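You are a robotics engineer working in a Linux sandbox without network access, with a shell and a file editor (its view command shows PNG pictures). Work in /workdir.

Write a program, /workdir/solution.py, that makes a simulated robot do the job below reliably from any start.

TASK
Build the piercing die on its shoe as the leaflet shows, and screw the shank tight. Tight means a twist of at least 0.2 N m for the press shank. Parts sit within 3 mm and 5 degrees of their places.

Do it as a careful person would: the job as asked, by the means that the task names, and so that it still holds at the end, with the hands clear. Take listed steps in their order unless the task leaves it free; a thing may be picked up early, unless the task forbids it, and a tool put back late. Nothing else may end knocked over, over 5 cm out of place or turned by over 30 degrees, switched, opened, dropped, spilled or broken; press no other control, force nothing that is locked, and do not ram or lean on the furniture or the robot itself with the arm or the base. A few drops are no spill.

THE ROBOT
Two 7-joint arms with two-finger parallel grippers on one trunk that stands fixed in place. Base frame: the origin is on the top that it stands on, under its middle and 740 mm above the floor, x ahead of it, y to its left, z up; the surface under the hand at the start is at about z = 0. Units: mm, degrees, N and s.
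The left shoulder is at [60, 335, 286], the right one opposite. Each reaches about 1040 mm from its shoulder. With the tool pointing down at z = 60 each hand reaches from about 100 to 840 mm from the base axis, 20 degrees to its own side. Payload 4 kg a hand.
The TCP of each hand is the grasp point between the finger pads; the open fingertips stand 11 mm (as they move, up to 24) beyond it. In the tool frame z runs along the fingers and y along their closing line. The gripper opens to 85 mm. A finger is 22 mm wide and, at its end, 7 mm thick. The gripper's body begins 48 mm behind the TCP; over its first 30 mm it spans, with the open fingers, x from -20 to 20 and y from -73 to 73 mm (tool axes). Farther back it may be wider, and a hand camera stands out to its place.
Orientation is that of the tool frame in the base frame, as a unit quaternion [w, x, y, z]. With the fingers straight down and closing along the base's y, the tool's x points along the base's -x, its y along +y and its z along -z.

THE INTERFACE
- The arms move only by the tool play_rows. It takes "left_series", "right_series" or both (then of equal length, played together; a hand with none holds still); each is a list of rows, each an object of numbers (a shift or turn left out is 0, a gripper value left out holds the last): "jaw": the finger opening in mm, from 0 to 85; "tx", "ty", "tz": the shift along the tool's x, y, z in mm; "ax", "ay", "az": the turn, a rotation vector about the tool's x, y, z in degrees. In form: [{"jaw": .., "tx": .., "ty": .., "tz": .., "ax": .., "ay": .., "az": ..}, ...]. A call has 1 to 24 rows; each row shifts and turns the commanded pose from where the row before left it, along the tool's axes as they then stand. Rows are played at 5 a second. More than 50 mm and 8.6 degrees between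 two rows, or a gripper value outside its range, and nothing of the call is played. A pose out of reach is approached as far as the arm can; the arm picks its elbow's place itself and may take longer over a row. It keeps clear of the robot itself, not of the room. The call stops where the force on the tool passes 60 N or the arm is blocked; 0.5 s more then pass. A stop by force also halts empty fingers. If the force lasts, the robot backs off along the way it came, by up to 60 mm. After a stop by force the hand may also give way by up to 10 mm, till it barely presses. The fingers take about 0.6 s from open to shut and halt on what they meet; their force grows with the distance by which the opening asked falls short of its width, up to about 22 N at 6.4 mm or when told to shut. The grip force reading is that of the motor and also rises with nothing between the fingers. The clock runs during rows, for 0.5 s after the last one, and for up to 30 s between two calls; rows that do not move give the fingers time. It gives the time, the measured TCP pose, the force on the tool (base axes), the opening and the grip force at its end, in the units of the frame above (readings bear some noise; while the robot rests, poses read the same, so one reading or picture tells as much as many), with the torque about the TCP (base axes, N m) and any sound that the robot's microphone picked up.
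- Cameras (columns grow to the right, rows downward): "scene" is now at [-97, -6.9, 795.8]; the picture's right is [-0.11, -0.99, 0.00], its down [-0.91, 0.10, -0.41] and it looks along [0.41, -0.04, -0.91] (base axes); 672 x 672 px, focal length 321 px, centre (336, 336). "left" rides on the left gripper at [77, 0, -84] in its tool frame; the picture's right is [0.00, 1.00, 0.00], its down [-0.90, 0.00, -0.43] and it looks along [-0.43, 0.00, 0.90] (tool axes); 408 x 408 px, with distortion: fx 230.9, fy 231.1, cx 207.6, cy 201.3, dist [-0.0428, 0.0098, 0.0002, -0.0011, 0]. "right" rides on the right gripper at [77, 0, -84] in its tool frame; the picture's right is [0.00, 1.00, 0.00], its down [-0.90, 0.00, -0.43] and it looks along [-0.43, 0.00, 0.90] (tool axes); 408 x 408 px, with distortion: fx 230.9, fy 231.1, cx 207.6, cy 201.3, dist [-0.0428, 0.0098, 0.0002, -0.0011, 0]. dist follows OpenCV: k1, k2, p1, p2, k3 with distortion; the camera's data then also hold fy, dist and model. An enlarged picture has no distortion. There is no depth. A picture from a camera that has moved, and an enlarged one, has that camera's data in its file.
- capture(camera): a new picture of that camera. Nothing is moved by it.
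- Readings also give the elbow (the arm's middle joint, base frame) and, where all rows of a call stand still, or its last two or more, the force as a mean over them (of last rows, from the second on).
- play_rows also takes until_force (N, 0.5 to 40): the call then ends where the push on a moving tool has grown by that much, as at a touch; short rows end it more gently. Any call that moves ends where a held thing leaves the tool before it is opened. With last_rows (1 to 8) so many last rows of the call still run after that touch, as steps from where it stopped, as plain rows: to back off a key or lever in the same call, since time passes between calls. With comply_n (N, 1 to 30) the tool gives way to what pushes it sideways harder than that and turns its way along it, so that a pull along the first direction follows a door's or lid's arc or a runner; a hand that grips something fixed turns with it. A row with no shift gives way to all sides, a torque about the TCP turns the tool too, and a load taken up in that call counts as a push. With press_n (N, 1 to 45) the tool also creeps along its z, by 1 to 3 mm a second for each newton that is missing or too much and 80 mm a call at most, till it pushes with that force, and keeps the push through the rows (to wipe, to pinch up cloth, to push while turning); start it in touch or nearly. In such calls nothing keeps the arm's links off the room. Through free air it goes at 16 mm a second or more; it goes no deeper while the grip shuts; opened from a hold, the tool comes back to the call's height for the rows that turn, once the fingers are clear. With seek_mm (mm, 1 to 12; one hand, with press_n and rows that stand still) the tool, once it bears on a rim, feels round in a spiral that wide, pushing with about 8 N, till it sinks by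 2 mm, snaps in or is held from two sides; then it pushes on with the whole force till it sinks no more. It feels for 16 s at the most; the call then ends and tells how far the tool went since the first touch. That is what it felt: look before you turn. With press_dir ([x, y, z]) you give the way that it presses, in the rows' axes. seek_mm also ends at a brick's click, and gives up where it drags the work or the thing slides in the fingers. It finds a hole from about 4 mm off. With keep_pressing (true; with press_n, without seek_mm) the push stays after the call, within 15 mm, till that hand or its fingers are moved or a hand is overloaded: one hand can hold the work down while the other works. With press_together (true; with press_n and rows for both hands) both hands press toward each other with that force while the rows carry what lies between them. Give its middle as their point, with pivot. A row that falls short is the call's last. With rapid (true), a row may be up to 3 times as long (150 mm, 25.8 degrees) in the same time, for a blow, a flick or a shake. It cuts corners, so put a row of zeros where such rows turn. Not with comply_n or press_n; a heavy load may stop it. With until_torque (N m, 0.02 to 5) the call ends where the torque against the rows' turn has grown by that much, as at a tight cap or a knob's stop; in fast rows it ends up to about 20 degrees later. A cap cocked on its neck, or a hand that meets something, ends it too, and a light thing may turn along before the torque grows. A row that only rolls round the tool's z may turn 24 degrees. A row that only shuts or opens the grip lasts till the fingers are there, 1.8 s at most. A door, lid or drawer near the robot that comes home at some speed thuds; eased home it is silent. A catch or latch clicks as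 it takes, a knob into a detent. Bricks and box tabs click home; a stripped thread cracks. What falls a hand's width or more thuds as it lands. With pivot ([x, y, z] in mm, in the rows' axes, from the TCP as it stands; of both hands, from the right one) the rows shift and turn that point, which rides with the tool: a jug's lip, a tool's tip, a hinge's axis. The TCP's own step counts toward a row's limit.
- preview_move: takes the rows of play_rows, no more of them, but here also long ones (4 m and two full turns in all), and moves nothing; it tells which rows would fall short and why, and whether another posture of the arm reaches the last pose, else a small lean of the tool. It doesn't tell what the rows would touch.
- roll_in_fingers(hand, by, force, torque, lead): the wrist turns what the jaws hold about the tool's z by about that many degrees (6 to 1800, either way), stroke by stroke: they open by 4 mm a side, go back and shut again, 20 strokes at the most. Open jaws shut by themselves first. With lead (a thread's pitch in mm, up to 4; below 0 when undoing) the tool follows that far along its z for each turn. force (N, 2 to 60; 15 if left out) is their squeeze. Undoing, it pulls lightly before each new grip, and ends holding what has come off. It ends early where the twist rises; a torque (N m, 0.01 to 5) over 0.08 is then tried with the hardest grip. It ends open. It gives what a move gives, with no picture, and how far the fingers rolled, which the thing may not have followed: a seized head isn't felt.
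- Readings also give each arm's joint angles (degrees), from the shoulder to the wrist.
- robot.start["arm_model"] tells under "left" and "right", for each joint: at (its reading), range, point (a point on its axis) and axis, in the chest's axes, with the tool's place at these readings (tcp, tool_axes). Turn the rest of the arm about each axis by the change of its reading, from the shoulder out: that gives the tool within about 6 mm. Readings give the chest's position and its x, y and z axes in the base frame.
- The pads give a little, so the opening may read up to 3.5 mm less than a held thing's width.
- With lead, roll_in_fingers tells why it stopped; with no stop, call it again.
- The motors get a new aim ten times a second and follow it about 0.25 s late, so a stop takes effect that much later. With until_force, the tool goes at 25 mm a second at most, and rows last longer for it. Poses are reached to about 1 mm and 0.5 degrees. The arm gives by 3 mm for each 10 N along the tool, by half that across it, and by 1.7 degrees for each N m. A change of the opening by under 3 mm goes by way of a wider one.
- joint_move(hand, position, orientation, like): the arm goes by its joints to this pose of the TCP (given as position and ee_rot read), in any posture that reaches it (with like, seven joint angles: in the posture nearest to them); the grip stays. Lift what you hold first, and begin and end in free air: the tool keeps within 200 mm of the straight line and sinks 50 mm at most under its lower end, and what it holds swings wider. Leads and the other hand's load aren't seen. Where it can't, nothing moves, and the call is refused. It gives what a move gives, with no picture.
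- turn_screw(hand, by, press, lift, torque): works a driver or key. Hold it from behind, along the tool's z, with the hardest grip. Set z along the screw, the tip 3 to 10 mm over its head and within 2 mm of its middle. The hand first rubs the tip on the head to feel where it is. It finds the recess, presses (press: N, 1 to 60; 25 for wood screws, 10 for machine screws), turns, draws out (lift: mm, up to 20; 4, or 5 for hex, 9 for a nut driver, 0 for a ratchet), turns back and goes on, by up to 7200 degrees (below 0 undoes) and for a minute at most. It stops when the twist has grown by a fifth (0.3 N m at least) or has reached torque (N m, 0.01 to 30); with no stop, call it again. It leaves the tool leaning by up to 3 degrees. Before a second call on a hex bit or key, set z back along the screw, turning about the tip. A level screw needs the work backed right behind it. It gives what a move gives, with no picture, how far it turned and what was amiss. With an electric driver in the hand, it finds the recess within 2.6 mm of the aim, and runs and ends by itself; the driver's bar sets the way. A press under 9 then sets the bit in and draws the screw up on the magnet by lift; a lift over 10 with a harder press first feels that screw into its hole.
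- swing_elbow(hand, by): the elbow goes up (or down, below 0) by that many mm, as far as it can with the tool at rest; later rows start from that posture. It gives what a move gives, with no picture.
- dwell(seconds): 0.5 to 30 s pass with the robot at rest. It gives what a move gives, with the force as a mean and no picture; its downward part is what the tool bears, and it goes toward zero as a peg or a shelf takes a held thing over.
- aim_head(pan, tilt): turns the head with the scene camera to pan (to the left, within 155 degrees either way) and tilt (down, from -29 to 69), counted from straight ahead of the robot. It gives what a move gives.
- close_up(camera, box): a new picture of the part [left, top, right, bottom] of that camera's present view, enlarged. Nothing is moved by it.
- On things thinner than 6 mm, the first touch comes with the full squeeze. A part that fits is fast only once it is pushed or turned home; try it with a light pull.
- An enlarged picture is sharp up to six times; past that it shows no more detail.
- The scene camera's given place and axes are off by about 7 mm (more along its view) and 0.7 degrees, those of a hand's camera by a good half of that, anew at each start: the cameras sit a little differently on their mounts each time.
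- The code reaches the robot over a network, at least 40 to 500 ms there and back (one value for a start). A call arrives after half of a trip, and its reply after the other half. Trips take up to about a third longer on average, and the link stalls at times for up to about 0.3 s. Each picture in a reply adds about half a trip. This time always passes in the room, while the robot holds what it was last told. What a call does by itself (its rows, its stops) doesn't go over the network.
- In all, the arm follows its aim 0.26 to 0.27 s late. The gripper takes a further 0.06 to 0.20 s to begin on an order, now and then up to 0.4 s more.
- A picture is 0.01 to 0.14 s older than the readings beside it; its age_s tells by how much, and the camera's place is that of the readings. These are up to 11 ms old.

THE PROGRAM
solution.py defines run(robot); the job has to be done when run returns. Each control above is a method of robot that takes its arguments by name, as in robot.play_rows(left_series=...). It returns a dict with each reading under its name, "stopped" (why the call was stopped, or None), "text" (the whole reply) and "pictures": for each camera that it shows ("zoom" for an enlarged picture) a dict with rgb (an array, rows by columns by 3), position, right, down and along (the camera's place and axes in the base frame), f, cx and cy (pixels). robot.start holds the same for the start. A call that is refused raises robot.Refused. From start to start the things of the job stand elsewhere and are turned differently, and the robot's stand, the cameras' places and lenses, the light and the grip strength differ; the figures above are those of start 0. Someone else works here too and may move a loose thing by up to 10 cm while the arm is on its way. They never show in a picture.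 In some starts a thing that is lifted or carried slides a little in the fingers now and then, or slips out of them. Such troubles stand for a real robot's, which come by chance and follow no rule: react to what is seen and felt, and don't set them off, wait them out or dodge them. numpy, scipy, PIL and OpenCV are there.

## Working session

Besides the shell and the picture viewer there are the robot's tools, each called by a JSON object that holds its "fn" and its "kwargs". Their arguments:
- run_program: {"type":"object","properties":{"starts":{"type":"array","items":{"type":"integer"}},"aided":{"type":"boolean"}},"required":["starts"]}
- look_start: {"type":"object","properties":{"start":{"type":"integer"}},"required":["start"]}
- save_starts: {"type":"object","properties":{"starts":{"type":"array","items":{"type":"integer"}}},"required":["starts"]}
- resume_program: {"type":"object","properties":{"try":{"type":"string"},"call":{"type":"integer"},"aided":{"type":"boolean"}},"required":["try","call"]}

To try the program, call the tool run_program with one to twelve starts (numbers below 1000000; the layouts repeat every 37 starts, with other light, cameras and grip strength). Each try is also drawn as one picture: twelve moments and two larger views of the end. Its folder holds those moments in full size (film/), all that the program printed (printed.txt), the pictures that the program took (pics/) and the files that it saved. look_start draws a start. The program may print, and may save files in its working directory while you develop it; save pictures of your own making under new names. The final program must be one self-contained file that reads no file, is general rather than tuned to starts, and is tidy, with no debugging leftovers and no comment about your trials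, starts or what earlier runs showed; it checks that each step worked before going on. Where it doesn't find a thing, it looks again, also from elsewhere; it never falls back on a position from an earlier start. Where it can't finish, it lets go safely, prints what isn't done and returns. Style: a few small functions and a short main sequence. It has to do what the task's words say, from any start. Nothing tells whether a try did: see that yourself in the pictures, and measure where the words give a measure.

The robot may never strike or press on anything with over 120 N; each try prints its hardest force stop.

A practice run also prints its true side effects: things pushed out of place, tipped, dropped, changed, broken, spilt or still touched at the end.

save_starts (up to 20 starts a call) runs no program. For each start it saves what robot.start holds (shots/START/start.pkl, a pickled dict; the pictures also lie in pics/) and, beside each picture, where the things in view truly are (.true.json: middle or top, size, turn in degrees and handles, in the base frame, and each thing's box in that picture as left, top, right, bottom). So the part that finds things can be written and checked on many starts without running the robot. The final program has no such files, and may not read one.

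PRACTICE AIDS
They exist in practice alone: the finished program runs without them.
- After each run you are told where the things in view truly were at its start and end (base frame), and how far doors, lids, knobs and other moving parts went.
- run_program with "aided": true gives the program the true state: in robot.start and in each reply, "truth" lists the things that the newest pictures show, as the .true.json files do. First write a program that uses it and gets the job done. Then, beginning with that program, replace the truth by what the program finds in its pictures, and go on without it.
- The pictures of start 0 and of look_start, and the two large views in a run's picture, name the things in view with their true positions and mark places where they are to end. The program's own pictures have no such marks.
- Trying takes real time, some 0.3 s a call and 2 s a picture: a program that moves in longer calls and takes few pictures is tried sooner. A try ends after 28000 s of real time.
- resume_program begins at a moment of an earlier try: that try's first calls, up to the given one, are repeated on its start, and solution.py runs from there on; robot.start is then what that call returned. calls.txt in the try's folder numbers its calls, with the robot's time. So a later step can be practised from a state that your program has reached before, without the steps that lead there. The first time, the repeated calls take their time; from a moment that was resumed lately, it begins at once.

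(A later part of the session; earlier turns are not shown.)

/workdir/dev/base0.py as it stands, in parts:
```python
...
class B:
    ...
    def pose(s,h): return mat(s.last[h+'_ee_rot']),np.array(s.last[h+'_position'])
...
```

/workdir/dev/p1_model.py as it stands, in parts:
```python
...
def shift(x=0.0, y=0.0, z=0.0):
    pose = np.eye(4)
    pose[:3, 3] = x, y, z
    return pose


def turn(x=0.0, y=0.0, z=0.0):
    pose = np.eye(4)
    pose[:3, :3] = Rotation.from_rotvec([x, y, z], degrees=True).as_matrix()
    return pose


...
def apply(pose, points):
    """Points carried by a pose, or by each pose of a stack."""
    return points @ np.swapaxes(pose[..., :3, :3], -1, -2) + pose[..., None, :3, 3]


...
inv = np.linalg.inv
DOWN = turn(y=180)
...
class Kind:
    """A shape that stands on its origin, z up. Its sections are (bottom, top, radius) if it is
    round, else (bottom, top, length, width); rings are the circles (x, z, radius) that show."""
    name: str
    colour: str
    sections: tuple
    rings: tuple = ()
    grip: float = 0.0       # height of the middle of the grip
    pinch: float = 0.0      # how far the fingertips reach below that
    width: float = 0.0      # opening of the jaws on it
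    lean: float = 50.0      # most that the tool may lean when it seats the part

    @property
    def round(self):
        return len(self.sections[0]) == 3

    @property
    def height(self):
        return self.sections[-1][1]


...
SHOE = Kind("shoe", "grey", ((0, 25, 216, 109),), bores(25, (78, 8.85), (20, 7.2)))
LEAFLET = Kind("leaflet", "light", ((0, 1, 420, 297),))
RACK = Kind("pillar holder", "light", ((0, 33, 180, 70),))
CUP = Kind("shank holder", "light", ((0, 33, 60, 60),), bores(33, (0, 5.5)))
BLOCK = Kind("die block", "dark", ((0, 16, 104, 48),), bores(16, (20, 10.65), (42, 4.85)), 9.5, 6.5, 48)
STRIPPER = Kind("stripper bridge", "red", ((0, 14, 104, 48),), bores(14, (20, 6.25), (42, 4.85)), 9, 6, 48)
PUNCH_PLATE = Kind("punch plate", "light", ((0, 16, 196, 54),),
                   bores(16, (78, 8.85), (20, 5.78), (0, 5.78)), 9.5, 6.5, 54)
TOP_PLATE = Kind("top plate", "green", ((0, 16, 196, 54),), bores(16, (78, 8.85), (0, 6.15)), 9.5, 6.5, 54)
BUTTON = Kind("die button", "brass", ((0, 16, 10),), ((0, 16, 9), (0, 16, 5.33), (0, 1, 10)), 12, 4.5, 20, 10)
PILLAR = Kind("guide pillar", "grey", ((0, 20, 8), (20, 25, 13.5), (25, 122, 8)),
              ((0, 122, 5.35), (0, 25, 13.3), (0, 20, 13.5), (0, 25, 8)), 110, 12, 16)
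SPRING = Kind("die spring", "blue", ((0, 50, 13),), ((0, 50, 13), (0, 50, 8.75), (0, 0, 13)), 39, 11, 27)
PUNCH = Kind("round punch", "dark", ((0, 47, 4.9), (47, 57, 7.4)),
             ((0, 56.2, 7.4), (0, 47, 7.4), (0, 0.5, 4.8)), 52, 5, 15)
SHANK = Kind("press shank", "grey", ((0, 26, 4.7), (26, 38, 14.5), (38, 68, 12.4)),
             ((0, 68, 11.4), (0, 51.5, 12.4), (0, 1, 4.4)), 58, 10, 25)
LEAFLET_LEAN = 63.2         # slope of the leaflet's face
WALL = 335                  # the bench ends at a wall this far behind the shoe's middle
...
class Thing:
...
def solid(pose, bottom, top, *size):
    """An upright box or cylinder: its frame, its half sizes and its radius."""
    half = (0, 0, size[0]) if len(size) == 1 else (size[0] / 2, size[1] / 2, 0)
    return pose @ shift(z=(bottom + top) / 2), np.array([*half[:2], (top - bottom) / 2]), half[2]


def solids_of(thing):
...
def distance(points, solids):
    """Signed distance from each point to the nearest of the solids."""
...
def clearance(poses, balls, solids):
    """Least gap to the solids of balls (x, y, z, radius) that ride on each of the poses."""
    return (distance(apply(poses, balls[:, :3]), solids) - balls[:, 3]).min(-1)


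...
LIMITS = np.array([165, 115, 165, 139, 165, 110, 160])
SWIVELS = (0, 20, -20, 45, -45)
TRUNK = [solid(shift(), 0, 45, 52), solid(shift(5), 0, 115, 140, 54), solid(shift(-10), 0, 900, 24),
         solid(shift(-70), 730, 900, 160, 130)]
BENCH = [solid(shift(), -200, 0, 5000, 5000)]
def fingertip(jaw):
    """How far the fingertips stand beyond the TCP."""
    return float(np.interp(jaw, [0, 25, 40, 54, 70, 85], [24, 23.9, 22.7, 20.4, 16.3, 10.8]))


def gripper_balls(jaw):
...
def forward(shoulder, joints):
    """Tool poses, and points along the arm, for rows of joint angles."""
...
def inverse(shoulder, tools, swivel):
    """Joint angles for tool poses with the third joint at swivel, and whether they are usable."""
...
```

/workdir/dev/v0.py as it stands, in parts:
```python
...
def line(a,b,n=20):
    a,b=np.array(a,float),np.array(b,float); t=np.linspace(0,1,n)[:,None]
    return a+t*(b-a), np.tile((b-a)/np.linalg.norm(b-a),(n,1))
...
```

```bash
cd /workdir; python3 - <<'EOF'
s=open('dev/p1_model.py').read()
s=s.replace("""    lean: float = 50.0      # most that the tool may lean when it seats the part
""","""    lean: float = 50.0      # most that the tool may lean when it seats the part
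    sunk: float = 0.0       # how much of its height is out of the fingers' reach once it is seated
""")
s=s.replace("12, 4.5, 20, 10)","12, 4.5, 20, 10, 16)").replace("52, 5, 15)","52, 5, 15, 50, 47)")
open('dev/p1_model.py','w').write(s)
EOF
cat > dev/p2_plan.py <<'EOF'


# ---------------------------------------------------------------- planning

HOVER = 105                 # height over a grip from which the hand looks at the part
PARKED = np.array([0, -30, 0, 85, 0, 100, 0], float)


def heading(pose):
    """Where a thing points on the bench: its length, or its top if it lies on its side."""
    axis = pose[:3, 0] if abs(pose[2, 2]) > 0.7 else pose[:3, 2]
    return np.degrees(np.arctan2(axis[1], axis[0]))


def spins(kind, pose):
    """The turns about the vertical that make no difference to a part."""
    return range(0, 360, 15 if kind.round and pose[2, 2] > 0.7 else 180)


def grasps(thing, lean):
    """Tool poses that hold a part, leaning by so much about the jaws' closing line."""
    kind, tip, tools = thing.kind, fingertip(thing.kind.width), []
    middle = (thing.pose @ shift(z=kind.grip))[:3, 3]
    for angle in spins(kind, thing.pose):
        tool = turn(z=heading(thing.pose) + angle) @ DOWN @ turn(y=lean)
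        tool[:3, 3] = middle - [0, 0, kind.pinch] - tool[:3, :3] @ [-np.clip(lean / 5, -8, 8), 0, tip]
        tool[2, 3] += max(0, 2.2 - lowest_finger(tool, kind.width))
        tools.append(tool)
    return np.array(tools)


def lowest_finger(tool, jaw):
    return apply(tool, np.array([[x, 0, fingertip(jaw)] for x in (-11, 11)]))[:, 2].min()


def releases(kind, seat, grip):
    """Tool poses at which a part, held with this grip, is let go at its seat."""
    tools = np.array([seat @ turn(z=angle) @ inv(grip) for angle in spins(kind, seat)])
    short = seat[2, 3] + kind.sunk + 1.8 - lowest_finger(tools[0], kind.width)
    return shift(z=max(0, short)) @ tools


@dataclass
class Option:
    """A tool pose, with the posture in which the arm hovers over it."""
    cost: float = np.inf
    tool: np.ndarray = None
    joints: np.ndarray = None


class Reach:
    """What one arm can get to without touching anything."""

    def __init__(self, side, scene):
        self.side, self.scene = side, scene
        self.shoulder = np.array([60, side * 332, 286], float)
        self.joints = PARKED * 1

    def room(self):
        other = np.array([60, -self.side * 332])
        return self.scene.room() + TRUNK + [solid(shift(*other), 0, 650, 55)]

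    def costs(self, tools, rise):
        """For each pose the cost of going straight up from it by rise, and the posture up there."""
        best, joints = np.full(len(tools), np.inf), np.zeros((len(tools), 7))
        for swivel in SWIVELS:
            low, fine = inverse(self.shoulder, tools, swivel)
            high, fine_too = inverse(self.shoulder, shift(z=rise) @ tools, swivel)
            use = np.flatnonzero(fine & fine_too & (np.abs(high - low).max(1) < 60))
            if not len(use):
                continue
            both = np.stack([low[use], high[use]])
            gap = distance(forward(self.shoulder, both.reshape(-1, 7))[1], self.room() + BENCH)
            gap = gap.min(1).reshape(2, -1).min(0) - 50
            cramped = (15 - (LIMITS - np.abs(both))).clip(0).sum(2).max(0) + (35 - both[..., 3]).clip(0).max(0)
            cost = (abs(swivel) / 20 + cramped / 12 + (60 - gap).clip(0) / 15 + (15 - np.abs(both[..., 5])).clip(0).max(0) / 6
                    + np.abs(high[use] - self.joints).max(1) / 200)
            better = (gap > 15) & (cost < best[use])
            best[use[better]], joints[use[better]] = cost[better], high[use[better]]
        return best, joints

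    def option(self, tools, jaws, rise, part=None, barred=()):
        """The best of these tool poses, for jaws that open and shut there round the part."""
        cost, joints = self.costs(tools, rise)
        for tool in barred:
            cost[np.abs(tools - tool)[:, :3, :3].max((1, 2)) < 0.1] = np.inf
        use = np.flatnonzero(np.isfinite(cost))
        if not len(use):
            return Option()
        balls = np.vstack([gripper_balls(jaw) for jaw in jaws])
        others = self.scene.solids(but=part) + self.room()
        own = clearance(tools[use], gripper_balls(max(jaws)), solids_of(part) if part else [])
        gap = np.minimum(*(clearance(shift(z=z) @ tools[use], balls, others) for z in (10, rise)))
        free = (clearance(tools[use], balls, others + BENCH) > 1.2) & (gap > 4) & (own > 2)
        cost = np.where(free, cost[use] + (18 - gap).clip(0) / 3, np.inf)
        best = np.argmin(cost)
        return Option(cost[best], tools[use[best]], joints[use[best]])

    def pick(self, part, lean, barred=()):
        tools = grasps(part, lean)
        if part.pose[2, 2] < 0.7:
            tools = tools[tools[:, :3, 2] @ part.pose[:3, 2] < -0.6]
        if not len(tools):
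            return Option()
        return self.option(tools, (part.kind.width, part.kind.width + 18), HOVER, part, barred)

    def place(self, part, grip, seat, rise, barred=()):
        away, part.pose = part.pose, shift(z=-1000)
        width = part.kind.width
        option = self.option(releases(part.kind, seat, grip), (width, width + 10), rise, None, barred)
        part.pose = away
        return option


class Scene:
    """What is known to stand on the bench."""

    def __init__(self):
        self.things = []

    def all(self, kind):
        return [thing for thing in self.things if thing.kind is kind]

    def solids(self, but=None):
        return [each for thing in self.things if thing is not but for each in solids_of(thing)]

    def room(self):
        """The leaflet and the wall behind it."""
        leaflet, shoe = self.all(LEAFLET)[0], self.all(SHOE)[0]
        side = np.sign((inv(shoe.pose) @ leaflet.pose)[1, 3])
        return solids_of(leaflet) + [solid(shoe.pose @ shift(y=side * (WALL + 500)), 0, 2000, 5000, 1000)]


def plan(arms, part, seat, rise, most_lean):
    """The arm, pick and place that move a part to a seat at the least cost."""
    best = (np.inf, None, None, None)
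    for lean in (0, 10, -10, 20, -20, 30, -30, 40, -40, 50, -50):
        for extra, arm in enumerate(arms):
            cost = abs(lean) / 7 + 1.5 * extra
            if cost >= best[0]:
                continue
            pick = arm.pick(part, lean)
            if cost + pick.cost >= best[0]:
                continue
            grip = inv(pick.tool) @ part.pose
            if -grip[2, 2] < np.cos(np.radians(most_lean + 1)):
                continue
            place = arm.place(part, grip, seat, rise) if seat is not None else Option(0)
            if cost + pick.cost + place.cost < best[0]:
                best = (cost + pick.cost + place.cost, arm, pick, place)
    return best


# The leaflet's steps: the part, and x and z of its foot in the shoe's frame, and how far it slides in.
STEPS = ((BLOCK, 0, 25, 29), (BUTTON, 20, 25, 16), (BUTTON, -20, 25, 16), (STRIPPER, 0, 41, 13),
         (PILLAR, 78, 5, 20), (PILLAR, -78, 5, 20), (SPRING, 78, 30, 97), (SPRING, -78, 30, 97),
         (PUNCH_PLATE, 0, 80, 47), (PUNCH, 20, 49, 47), (PUNCH, -20, 49, 47), (TOP_PLATE, 0, 96, 31),
         (SHANK, 0, 96, 16))
EOF
cat > dev/truth.py <<'EOF'
KINDS={k.name:k for k in (SHOE,LEAFLET,RACK,CUP,BLOCK,STRIPPER,PUNCH_PLATE,TOP_PLATE,BUTTON,PILLAR,SPRING,PUNCH,SHANK)}
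def true_thing(t):
    k=KINDS[t['name']]; c=t['centre']
    if k is LEAFLET:
        return Thing(k,shift(c[0],c[1],0)@turn(z=t['yaw'])@shift(y=-96.5)@turn(x=LEAFLET_LEAN)@shift(y=148.5))
    return Thing(k,shift(c[0],c[1],t['foot_top_z'][0])@turn(z=t['yaw']))
def true_shoe(things):
    lf=[t for t in things if t['name']=='leaflet'][0]; yaw=round(lf['yaw']/45)*45
    cup=[t for t in things if t['name']=='shank holder']
    if cup: return Thing(SHOE,shift(*cup[0]['centre'][:2])@turn(z=yaw)@shift(-260,-85))
    p=shift(*lf['centre'][:2])@turn(z=yaw)@shift(y=-234)
    p[:2,3]=np.round((p[:2,3]-40)/50)*50+40
    return Thing(SHOE,p)
EOF
cat > /tmp/k.py <<'EOF'
for f in ('p1_model','p2_plan','truth'): exec(open(f'/workdir/dev/{f}.py').read())
import json,time,sys
np.set_printoptions(suppress=True,precision=0,linewidth=200)
for s in range(20):
    T=json.load(open(f'/workdir/shots/{s}/pics/000_scene.true.json'))['things']
    sc=Scene(); sc.things=[true_thing(t) for t in T]+[true_shoe(T)]; shoe=sc.things[-1]
    arms=[Reach(1,sc),Reach(-1,sc)]; out=[]; t0=time.time()
    for kind,x,z,depth in STEPS:
        seat=shoe.pose@shift(x,0,z); res=[]
        for part in sc.all(kind):
            if not part.seated: res.append((plan(arms,part,seat,depth+15,kind.lean),part))
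        (c,arm,pick,place),part=min(res,key=lambda r:r[0][0])
        nm=kind.name.split()[-1][:3] if kind not in(PUNCH_PLATE,TOP_PLATE) else kind.name[0]+'pl'
        if arm is None:
            c,arm,pick,place=plan(arms,part,None,0,50)
            out.append(f"{nm}:**{'NONE' if arm is None else 'stage'+('L' if arm.side>0 else 'R')+'%.0f'%np.degrees(np.arccos(-pick.tool[2,2]))}**")
        else:
            out.append(f"{nm}:{'L' if arm.side>0 else 'R'}{np.degrees(np.arccos(-pick.tool[2,2].clip(-1,1))):.0f}/{c:.0f}"); arm.joints=place.joints
            arms=[arm]+[a for a in arms if a is not arm]
        part.pose=seat; part.seated=True
    print(s,shoe.pose[:2,3],'%.0fs'%(time.time()-t0),' '.join(out),flush=True)
EOF
python3 /tmp/k.py
```

```text
0 [390. -40.] 9s blo:R0/4 but:R0/2 but:R0/4 bri:R0/2 pil:R10/2 pil:L0/2 spr:L0/5 spr:L0/5 ppl:L0/2 pun:L0/2 pun:L0/2 tpl:L0/2 sha:R0/2
1 [390.  10.] 9s blo:R10/6 but:R0/3 but:R0/3 bri:L0/9 pil:L0/0 pil:L0/0 spr:L0/5 spr:L0/6 ppl:L0/1 pun:L0/2 pun:L0/2 tpl:L0/2 sha:L0/0
2 [390.  10.] 9s blo:L10/5 but:L0/3 but:R10/6 bri:R0/3 pil:L0/2 pil:L0/0 spr:L0/5 spr:L0/6 ppl:L0/1 pun:L0/3 pun:R0/4 tpl:R0/4 sha:R0/1
3 [390. -40.] 9s blo:L0/5 but:L0/2 but:L0/3 bri:R0/4 pil:L0/2 pil:L0/0 spr:L0/5 spr:L0/6 ppl:R10/4 pun:R0/2 pun:R0/2 tpl:L0/4 sha:L0/1
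4 [590.  90.] 7s blo:R0/4 but:R0/3 but:R0/3 bri:R0/2 pil:R10/2 pil:R0/0 spr:L0/7 spr:L20/8 ppl:R20/5 pun:R0/4 pun:R0/3 tpl:L50/12 sha:L0/1
5 [390. -90.] 7s blo:R0/4 but:R0/3 but:R0/3 bri:L0/4 pil:L0/0 pil:L0/0 spr:L0/5 spr:L0/5 ppl:L20/3 pun:L0/2 pun:R0/4 tpl:R0/3 sha:L0/2
6 [590.  90.] 8s blo:L0/3 but:L0/4 but:L10/4 bri:L0/2 pil:L0/1 pil:L0/2 spr:L0/5 spr:L0/5 ppl:R30/7 pun:R0/4 pun:R0/3 tpl:**NONE** sha:L10/3
7 [590.  90.] 10s blo:R0/6 but:R0/3 but:R0/3 bri:R0/2 pil:R10/2 pil:R0/0 spr:L0/7 spr:L0/5 ppl:R20/6 pun:R0/4 pun:R0/3 tpl:**NONE** sha:R20/4
8 [590.  90.] 8s blo:L0/2 but:L0/3 but:L0/4 bri:L0/2 pil:L0/2 pil:R0/2 spr:R10/7 spr:R0/5 ppl:R20/3 pun:R0/4 pun:R0/3 tpl:L50/12 sha:L0/1
9 [390. -90.] 7s blo:L0/2 but:L0/3 but:R0/5 bri:R0/2 pil:L0/2 pil:L0/0 spr:L0/5 spr:L0/5 ppl:L10/4 pun:L0/2 pun:L0/3 tpl:L0/2 sha:L10/2
10 [590.  90.] 10s blo:L0/2 but:L0/3 but:L0/3 bri:L0/2 pil:L10/2 pil:R0/2 spr:L0/6 spr:L0/5 ppl:R10/3 pun:R0/4 pun:R0/3 tpl:**NONE** sha:L0/2
11 [540.  90.] 8s blo:L0/2 but:L0/3 but:L0/3 bri:L10/4 pil:L0/2 pil:R0/2 spr:L0/6 spr:L20/8 ppl:L30/5 pun:L0/3 pun:L0/4 tpl:**NONE** sha:L0/0
12 [510. -90.] 7s blo:L50/11 but:L0/3 but:L0/3 bri:**NONE** pil:R30/7 pil:R40/6 spr:R0/5 spr:L0/7 ppl:R0/2 pun:R0/2 pun:R0/3 tpl:R0/2 sha:R0/0
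13 [590.  90.] 7s blo:L0/3 but:L0/2 but:L0/6 bri:L0/2 pil:L10/3 pil:R0/2 spr:L0/6 spr:L0/5 ppl:R20/6 pun:R0/4 pun:R0/2 tpl:**NONE** sha:R20/4
14 [590.  90.] 6s blo:R0/4 but:R0/3 but:**stageR30** bri:R0/2 pil:R10/2 pil:R0/0 spr:L0/7 spr:L20/8 ppl:**NONE** pun:L0/2 pun:L0/2 tpl:**NONE** sha:L10/2
15 [ 410. -141.] 8s blo:R20/11 but:R0/3 but:R0/4 bri:R0/2 pil:R0/0 pil:R10/2 spr:R0/6 spr:R10/7 ppl:R0/1 pun:R0/2 pun:L0/4 tpl:R0/3 sha:R0/0
16 [390. -90.] 7s blo:L0/2 but:L0/2 but:R0/5 bri:R0/2 pil:L0/2 pil:L0/0 spr:L0/5 spr:L0/6 ppl:L20/3 pun:L10/4 pun:R0/4 tpl:**NONE** sha:R0/0
17 [590.  90.] 8s blo:L0/3 but:L10/4 but:L10/4 bri:L0/2 pil:L0/2 pil:R0/2 spr:L0/6 spr:L30/9 ppl:R10/4 pun:R0/4 pun:R0/3 tpl:L50/11 sha:L10/4
18 [340.  10.] 10s blo:L0/2 but:L10/5 but:R0/6 bri:L0/5 pil:L0/1 pil:L0/2 spr:L0/5 spr:L0/6 ppl:L0/0 pun:L0/2 pun:L0/3 tpl:R0/4 sha:R0/0
19 [390. -90.] 6s blo:L0/4 but:L0/3 but:L0/3 bri:L0/2 pil:L0/0 pil:L0/0 spr:L0/5 spr:L0/5 ppl:L10/3 pun:L0/2 pun:L0/2 tpl:L20/5 sha:R0/2
```

```bash
cd /workdir && ls dev runs && cat dev/p1_model.py
```

```text
dev:
base0.py
e1.py
e2.py
e3.py
e4.py
e5.py
e6.py
last.sh
mont.py
p1_model.py
p2_plan.py
truth.py
v0.py

runs:
001_start0
003_start0
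004_start0
005_start0
006_start0
007_start0
008_start0
009_start0
009_start1
009_start2
009_start3
"""Build the piercing die on its shoe and screw the press shank tight.

The head camera maps the bench, and the hand cameras are calibrated on the shoe. Each part is
then measured from close by, gripped, measured again in the fingers and eased into its seat.
Poses are 4 x 4 matrices in the base frame; lengths are in mm and angles in degrees.
"""
from dataclasses import dataclass

import cv2
import numpy as np
from scipy import ndimage
from scipy.optimize import least_squares
from scipy.spatial.transform import Rotation


class Trouble(Exception):
    """A step did not work."""


# ---------------------------------------------------------------- poses

def shift(x=0.0, y=0.0, z=0.0):
    pose = np.eye(4)
    pose[:3, 3] = x, y, z
    return pose


def turn(x=0.0, y=0.0, z=0.0):
    pose = np.eye(4)
    pose[:3, :3] = Rotation.from_rotvec([x, y, z], degrees=True).as_matrix()
    return pose


def nudge(six):
    return shift(*six[:3]) @ turn(*six[3:6])


def apply(pose, points):
    """Points carried by a pose, or by each pose of a stack."""
    return points @ np.swapaxes(pose[..., :3, :3], -1, -2) + pose[..., None, :3, 3]


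def rotvec(pose):
    return Rotation.from_matrix(pose[:3, :3]).as_rotvec(degrees=True)


def apart(a, b):
    return np.linalg.norm(a[:3, 3] - b[:3, 3])


inv = np.linalg.inv
DOWN = turn(y=180)


# ---------------------------------------------------------------- the things of the job

@dataclass(eq=False)
class Kind:
    """A shape that stands on its origin, z up. Its sections are (bottom, top, radius) if it is
    round, else (bottom, top, length, width); rings are the circles (x, z, radius) that show."""
    name: str
    colour: str
    sections: tuple
    rings: tuple = ()
    grip: float = 0.0       # height of the middle of the grip
    pinch: float = 0.0      # how far the fingertips reach below that
    width: float = 0.0      # opening of the jaws on it
    lean: float = 50.0      # most that the tool may lean when it seats the part
    sunk: float = 0.0       # how much of its height is out of the fingers' reach once it is seated

    @property
    def round(self):
        return len(self.sections[0]) == 3

    @property
    def height(self):
        return self.sections[-1][1]


def bores(z, *pairs):
    return tuple({(side * x, z, r) for x, r in pairs for side in (1, -1)})


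SHOE = Kind("shoe", "grey", ((0, 25, 216, 109),), bores(25, (78, 8.85), (20, 7.2)))
LEAFLET = Kind("leaflet", "light", ((0, 1, 420, 297),))
RACK = Kind("pillar holder", "light", ((0, 33, 180, 70),))
CUP = Kind("shank holder", "light", ((0, 33, 60, 60),), bores(33, (0, 5.5)))
BLOCK = Kind("die block", "dark", ((0, 16, 104, 48),), bores(16, (20, 10.65), (42, 4.85)), 9.5, 6.5, 48)
STRIPPER = Kind("stripper bridge", "red", ((0, 14, 104, 48),), bores(14, (20, 6.25), (42, 4.85)), 9, 6, 48)
PUNCH_PLATE = Kind("punch plate", "light", ((0, 16, 196, 54),),
                   bores(16, (78, 8.85), (20, 5.78), (0, 5.78)), 9.5, 6.5, 54)
TOP_PLATE = Kind("top plate", "green", ((0, 16, 196, 54),), bores(16, (78, 8.85), (0, 6.15)), 9.5, 6.5, 54)
BUTTON = Kind("die button", "brass", ((0, 16, 10),), ((0, 16, 9), (0, 16, 5.33), (0, 1, 10)), 12, 4.5, 20, 10, 16)
PILLAR = Kind("guide pillar", "grey", ((0, 20, 8), (20, 25, 13.5), (25, 122, 8)),
              ((0, 122, 5.35), (0, 25, 13.3), (0, 20, 13.5), (0, 25, 8)), 110, 12, 16)
SPRING = Kind("die spring", "blue", ((0, 50, 13),), ((0, 50, 13), (0, 50, 8.75), (0, 0, 13)), 39, 11, 27)
PUNCH = Kind("round punch", "dark", ((0, 47, 4.9), (47, 57, 7.4)),
             ((0, 56.2, 7.4), (0, 47, 7.4), (0, 0.5, 4.8)), 52, 5, 15, 50, 47)
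SHANK = Kind("press shank", "grey", ((0, 26, 4.7), (26, 38, 14.5), (38, 68, 12.4)),
             ((0, 68, 11.4), (0, 51.5, 12.4), (0, 1, 4.4)), 58, 10, 25)

LEAFLET_LEAN = 63.2         # slope of the leaflet's face
WALL = 335                  # the bench ends at a wall this far behind the shoe's middle


@dataclass(eq=False)
class Thing:
    kind: Kind
    pose: np.ndarray
    seated: bool = False


def solid(pose, bottom, top, *size):
    """An upright box or cylinder: its frame, its half sizes and its radius."""
    half = (0, 0, size[0]) if len(size) == 1 else (size[0] / 2, size[1] / 2, 0)
    return pose @ shift(z=(bottom + top) / 2), np.array([*half[:2], (top - bottom) / 2]), half[2]


def solids_of(thing):
    pose = thing.pose
    solids = [solid(pose, *section) for section in thing.kind.sections]
    if thing.kind is SHOE:
        solids += [solid(pose @ shift(x), 25, 54, 4) for x in (42, -42)]
        solids.append(solid(pose, 0, 24, 280, 30))
    if thing.kind is LEAFLET:
        solids.append(solid(pose @ shift(y=-45), -90, 0, 420, 200))
    return solids


def distance(points, solids):
    """Signed distance from each point to the nearest of the solids."""
    nearest = np.full(points.shape[:-1], 1e4)
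    for frame, half, radius in solids:
        over = np.abs((points - frame[:3, 3]) @ frame[:3, :3]) - half
        x, y, z = over[..., 0], over[..., 1], over[..., 2]
        side = np.hypot(x.clip(0), y.clip(0)) + np.maximum(x, y).clip(max=0) - radius
        nearest = np.minimum(nearest, np.hypot(side.clip(0), z.clip(0)) + np.maximum(side, z).clip(max=0))
    return nearest


def clearance(poses, balls, solids):
    """Least gap to the solids of balls (x, y, z, radius) that ride on each of the poses."""
    return (distance(apply(poses, balls[:, :3]), solids) - balls[:, 3]).min(-1)


def balls_of(kind, pose):
    """Balls that stand for a part at a pose."""
    balls = []
    for bottom, top, *size in kind.sections:
        if kind.round:
            balls += [(0, 0, z, size[0]) for z in np.linspace(bottom + 4, top - 4, int((top - bottom) / 15) + 2)]
        else:
            balls += [(x, y, top / 2, 9) for x in np.linspace(-1, 1, 11) * (size[0] / 2 - 7)
                      for y in np.linspace(-1, 1, 3) * (size[1] / 2 - 7)]
    balls = np.array(balls, float)
    return np.c_[apply(pose, balls[:, :3]), balls[:, 3]]


# ---------------------------------------------------------------- the robot's own shape and joints

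UPPER_ARM, FOREARM, WRIST = 420.8, 314.3, 309.5
LIMITS = np.array([165, 115, 165, 139, 165, 110, 160])
SWIVELS = (0, 20, -20, 45, -45)
TRUNK = [solid(shift(), 0, 45, 52), solid(shift(5), 0, 115, 140, 54), solid(shift(-10), 0, 900, 24),
         solid(shift(-70), 730, 900, 160, 130)]
BENCH = [solid(shift(), -200, 0, 5000, 5000)]


def fingertip(jaw):
    """How far the fingertips stand beyond the TCP."""
    return float(np.interp(jaw, [0, 25, 40, 54, 70, 85], [24, 23.9, 22.7, 20.4, 16.3, 10.8]))


def gripper_balls(jaw):
    tip, gap = fingertip(jaw), jaw / 2
    half = [(x, y, tip - back, 0) for x in (-11, 0, 11) for back in (0, 12, 24)
            for y in (gap, gap + 8 + back / 6)]
    half += [(x, gap + 11, tip - 42, 12) for x in (-4, 4)]
    half += [(0, gap / 2 + 30, tip / 2 - 50, 17), (0, gap / 4 + 43, -65, 18), (0, 22, -68, 21), (55, 28, -160, 28)]
    middle = [(0, 0, -100, 42), (77, 0, -98, 24), (50, 0, -125, 24)]
    middle += [(0, 0, z, 47) for z in (-145, -200, -255, -310)]
    return np.array(half + [(x, -y, z, r) for x, y, z, r in half] + middle, float)


def finger_solids(tool, jaw):
    """What hides the hand camera's view."""
    tip, gap = fingertip(jaw), jaw / 2
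    solids = [solid(tool, -140, -50, 50, 150)]
    for side in (1, -1):
        solids.append(solid(tool @ shift(y=side * (gap + 5)), tip - 40, tip + 1, 24, 12))
        solids.append(solid(tool @ shift(y=side * (gap + 24)), -60, tip - 33, 40, 50))
    return solids


def spin(order, angles):
    return Rotation.from_euler(order, angles, degrees=True).as_matrix()


def forward(shoulder, joints):
    """Tool poses, and points along the arm, for rows of joint angles."""
    upper = spin("ZY", joints[:, :2])
    fore = upper @ spin("ZY", joints[:, 2:4])
    tools = np.tile(np.eye(4), (len(joints), 1, 1))
    tools[:, :3, :3] = fore @ spin("ZYZ", joints[:, 4:]) * [-1, -1, 1]
    elbow = shoulder + UPPER_ARM * upper[:, :, 2]
    wrist = elbow + FOREARM * fore[:, :, 2]
    tools[:, :3, 3] = wrist + WRIST * tools[:, :3, 2]
    links = [shoulder + t * (elbow - shoulder) for t in np.linspace(0.3, 1, 6)]
    links += [elbow + t * (wrist - elbow) for t in np.linspace(0.2, 1, 5)]
    return tools, np.stack(links, 1)


def inverse(shoulder, tools, swivel):
    """Joint angles for tool poses with the third joint at swivel, and whether they are usable."""
    reach = tools[:, :3, 3] - WRIST * tools[:, :3, 2] - shoulder
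    span, level = np.linalg.norm(reach, axis=1), np.hypot(reach[:, 0], reach[:, 1])
    bend = np.arccos(((span ** 2 - UPPER_ARM ** 2 - FOREARM ** 2) / (2 * UPPER_ARM * FOREARM)).clip(-1, 1))
    out = FOREARM * np.sin(bend)
    aside = np.arcsin((out * np.sin(np.radians(swivel)) / level).clip(-1, 1))
    pitch = (np.arctan2(level * np.cos(aside), reach[:, 2])
             - np.arctan2(out * np.cos(np.radians(swivel)), UPPER_ARM + FOREARM * np.cos(bend)))
    arm = np.degrees(np.c_[np.arctan2(reach[:, 1], reach[:, 0]) - aside, pitch, 0 * bend + np.radians(swivel), bend])
    rest = np.swapaxes(spin("ZY", arm[:, :2]) @ spin("ZY", arm[:, 2:]), 1, 2) @ tools[:, :3, :3] * [-1, -1, 1]
    flip = np.where(rest[:, 0, 2] < 0, -1, 1)
    joints = np.c_[arm, np.degrees(np.c_[np.arctan2(flip * rest[:, 1, 2], flip * rest[:, 0, 2]),
                                         flip * np.arccos(rest[:, 2, 2].clip(-1, 1)),
                                         np.arctan2(flip * rest[:, 2, 1], -flip * rest[:, 2, 0])])]
    return joints, (np.abs(joints) < LIMITS).all(1) & (joints[:, 3] > 20) & (np.abs(aside) < 1.1)
```

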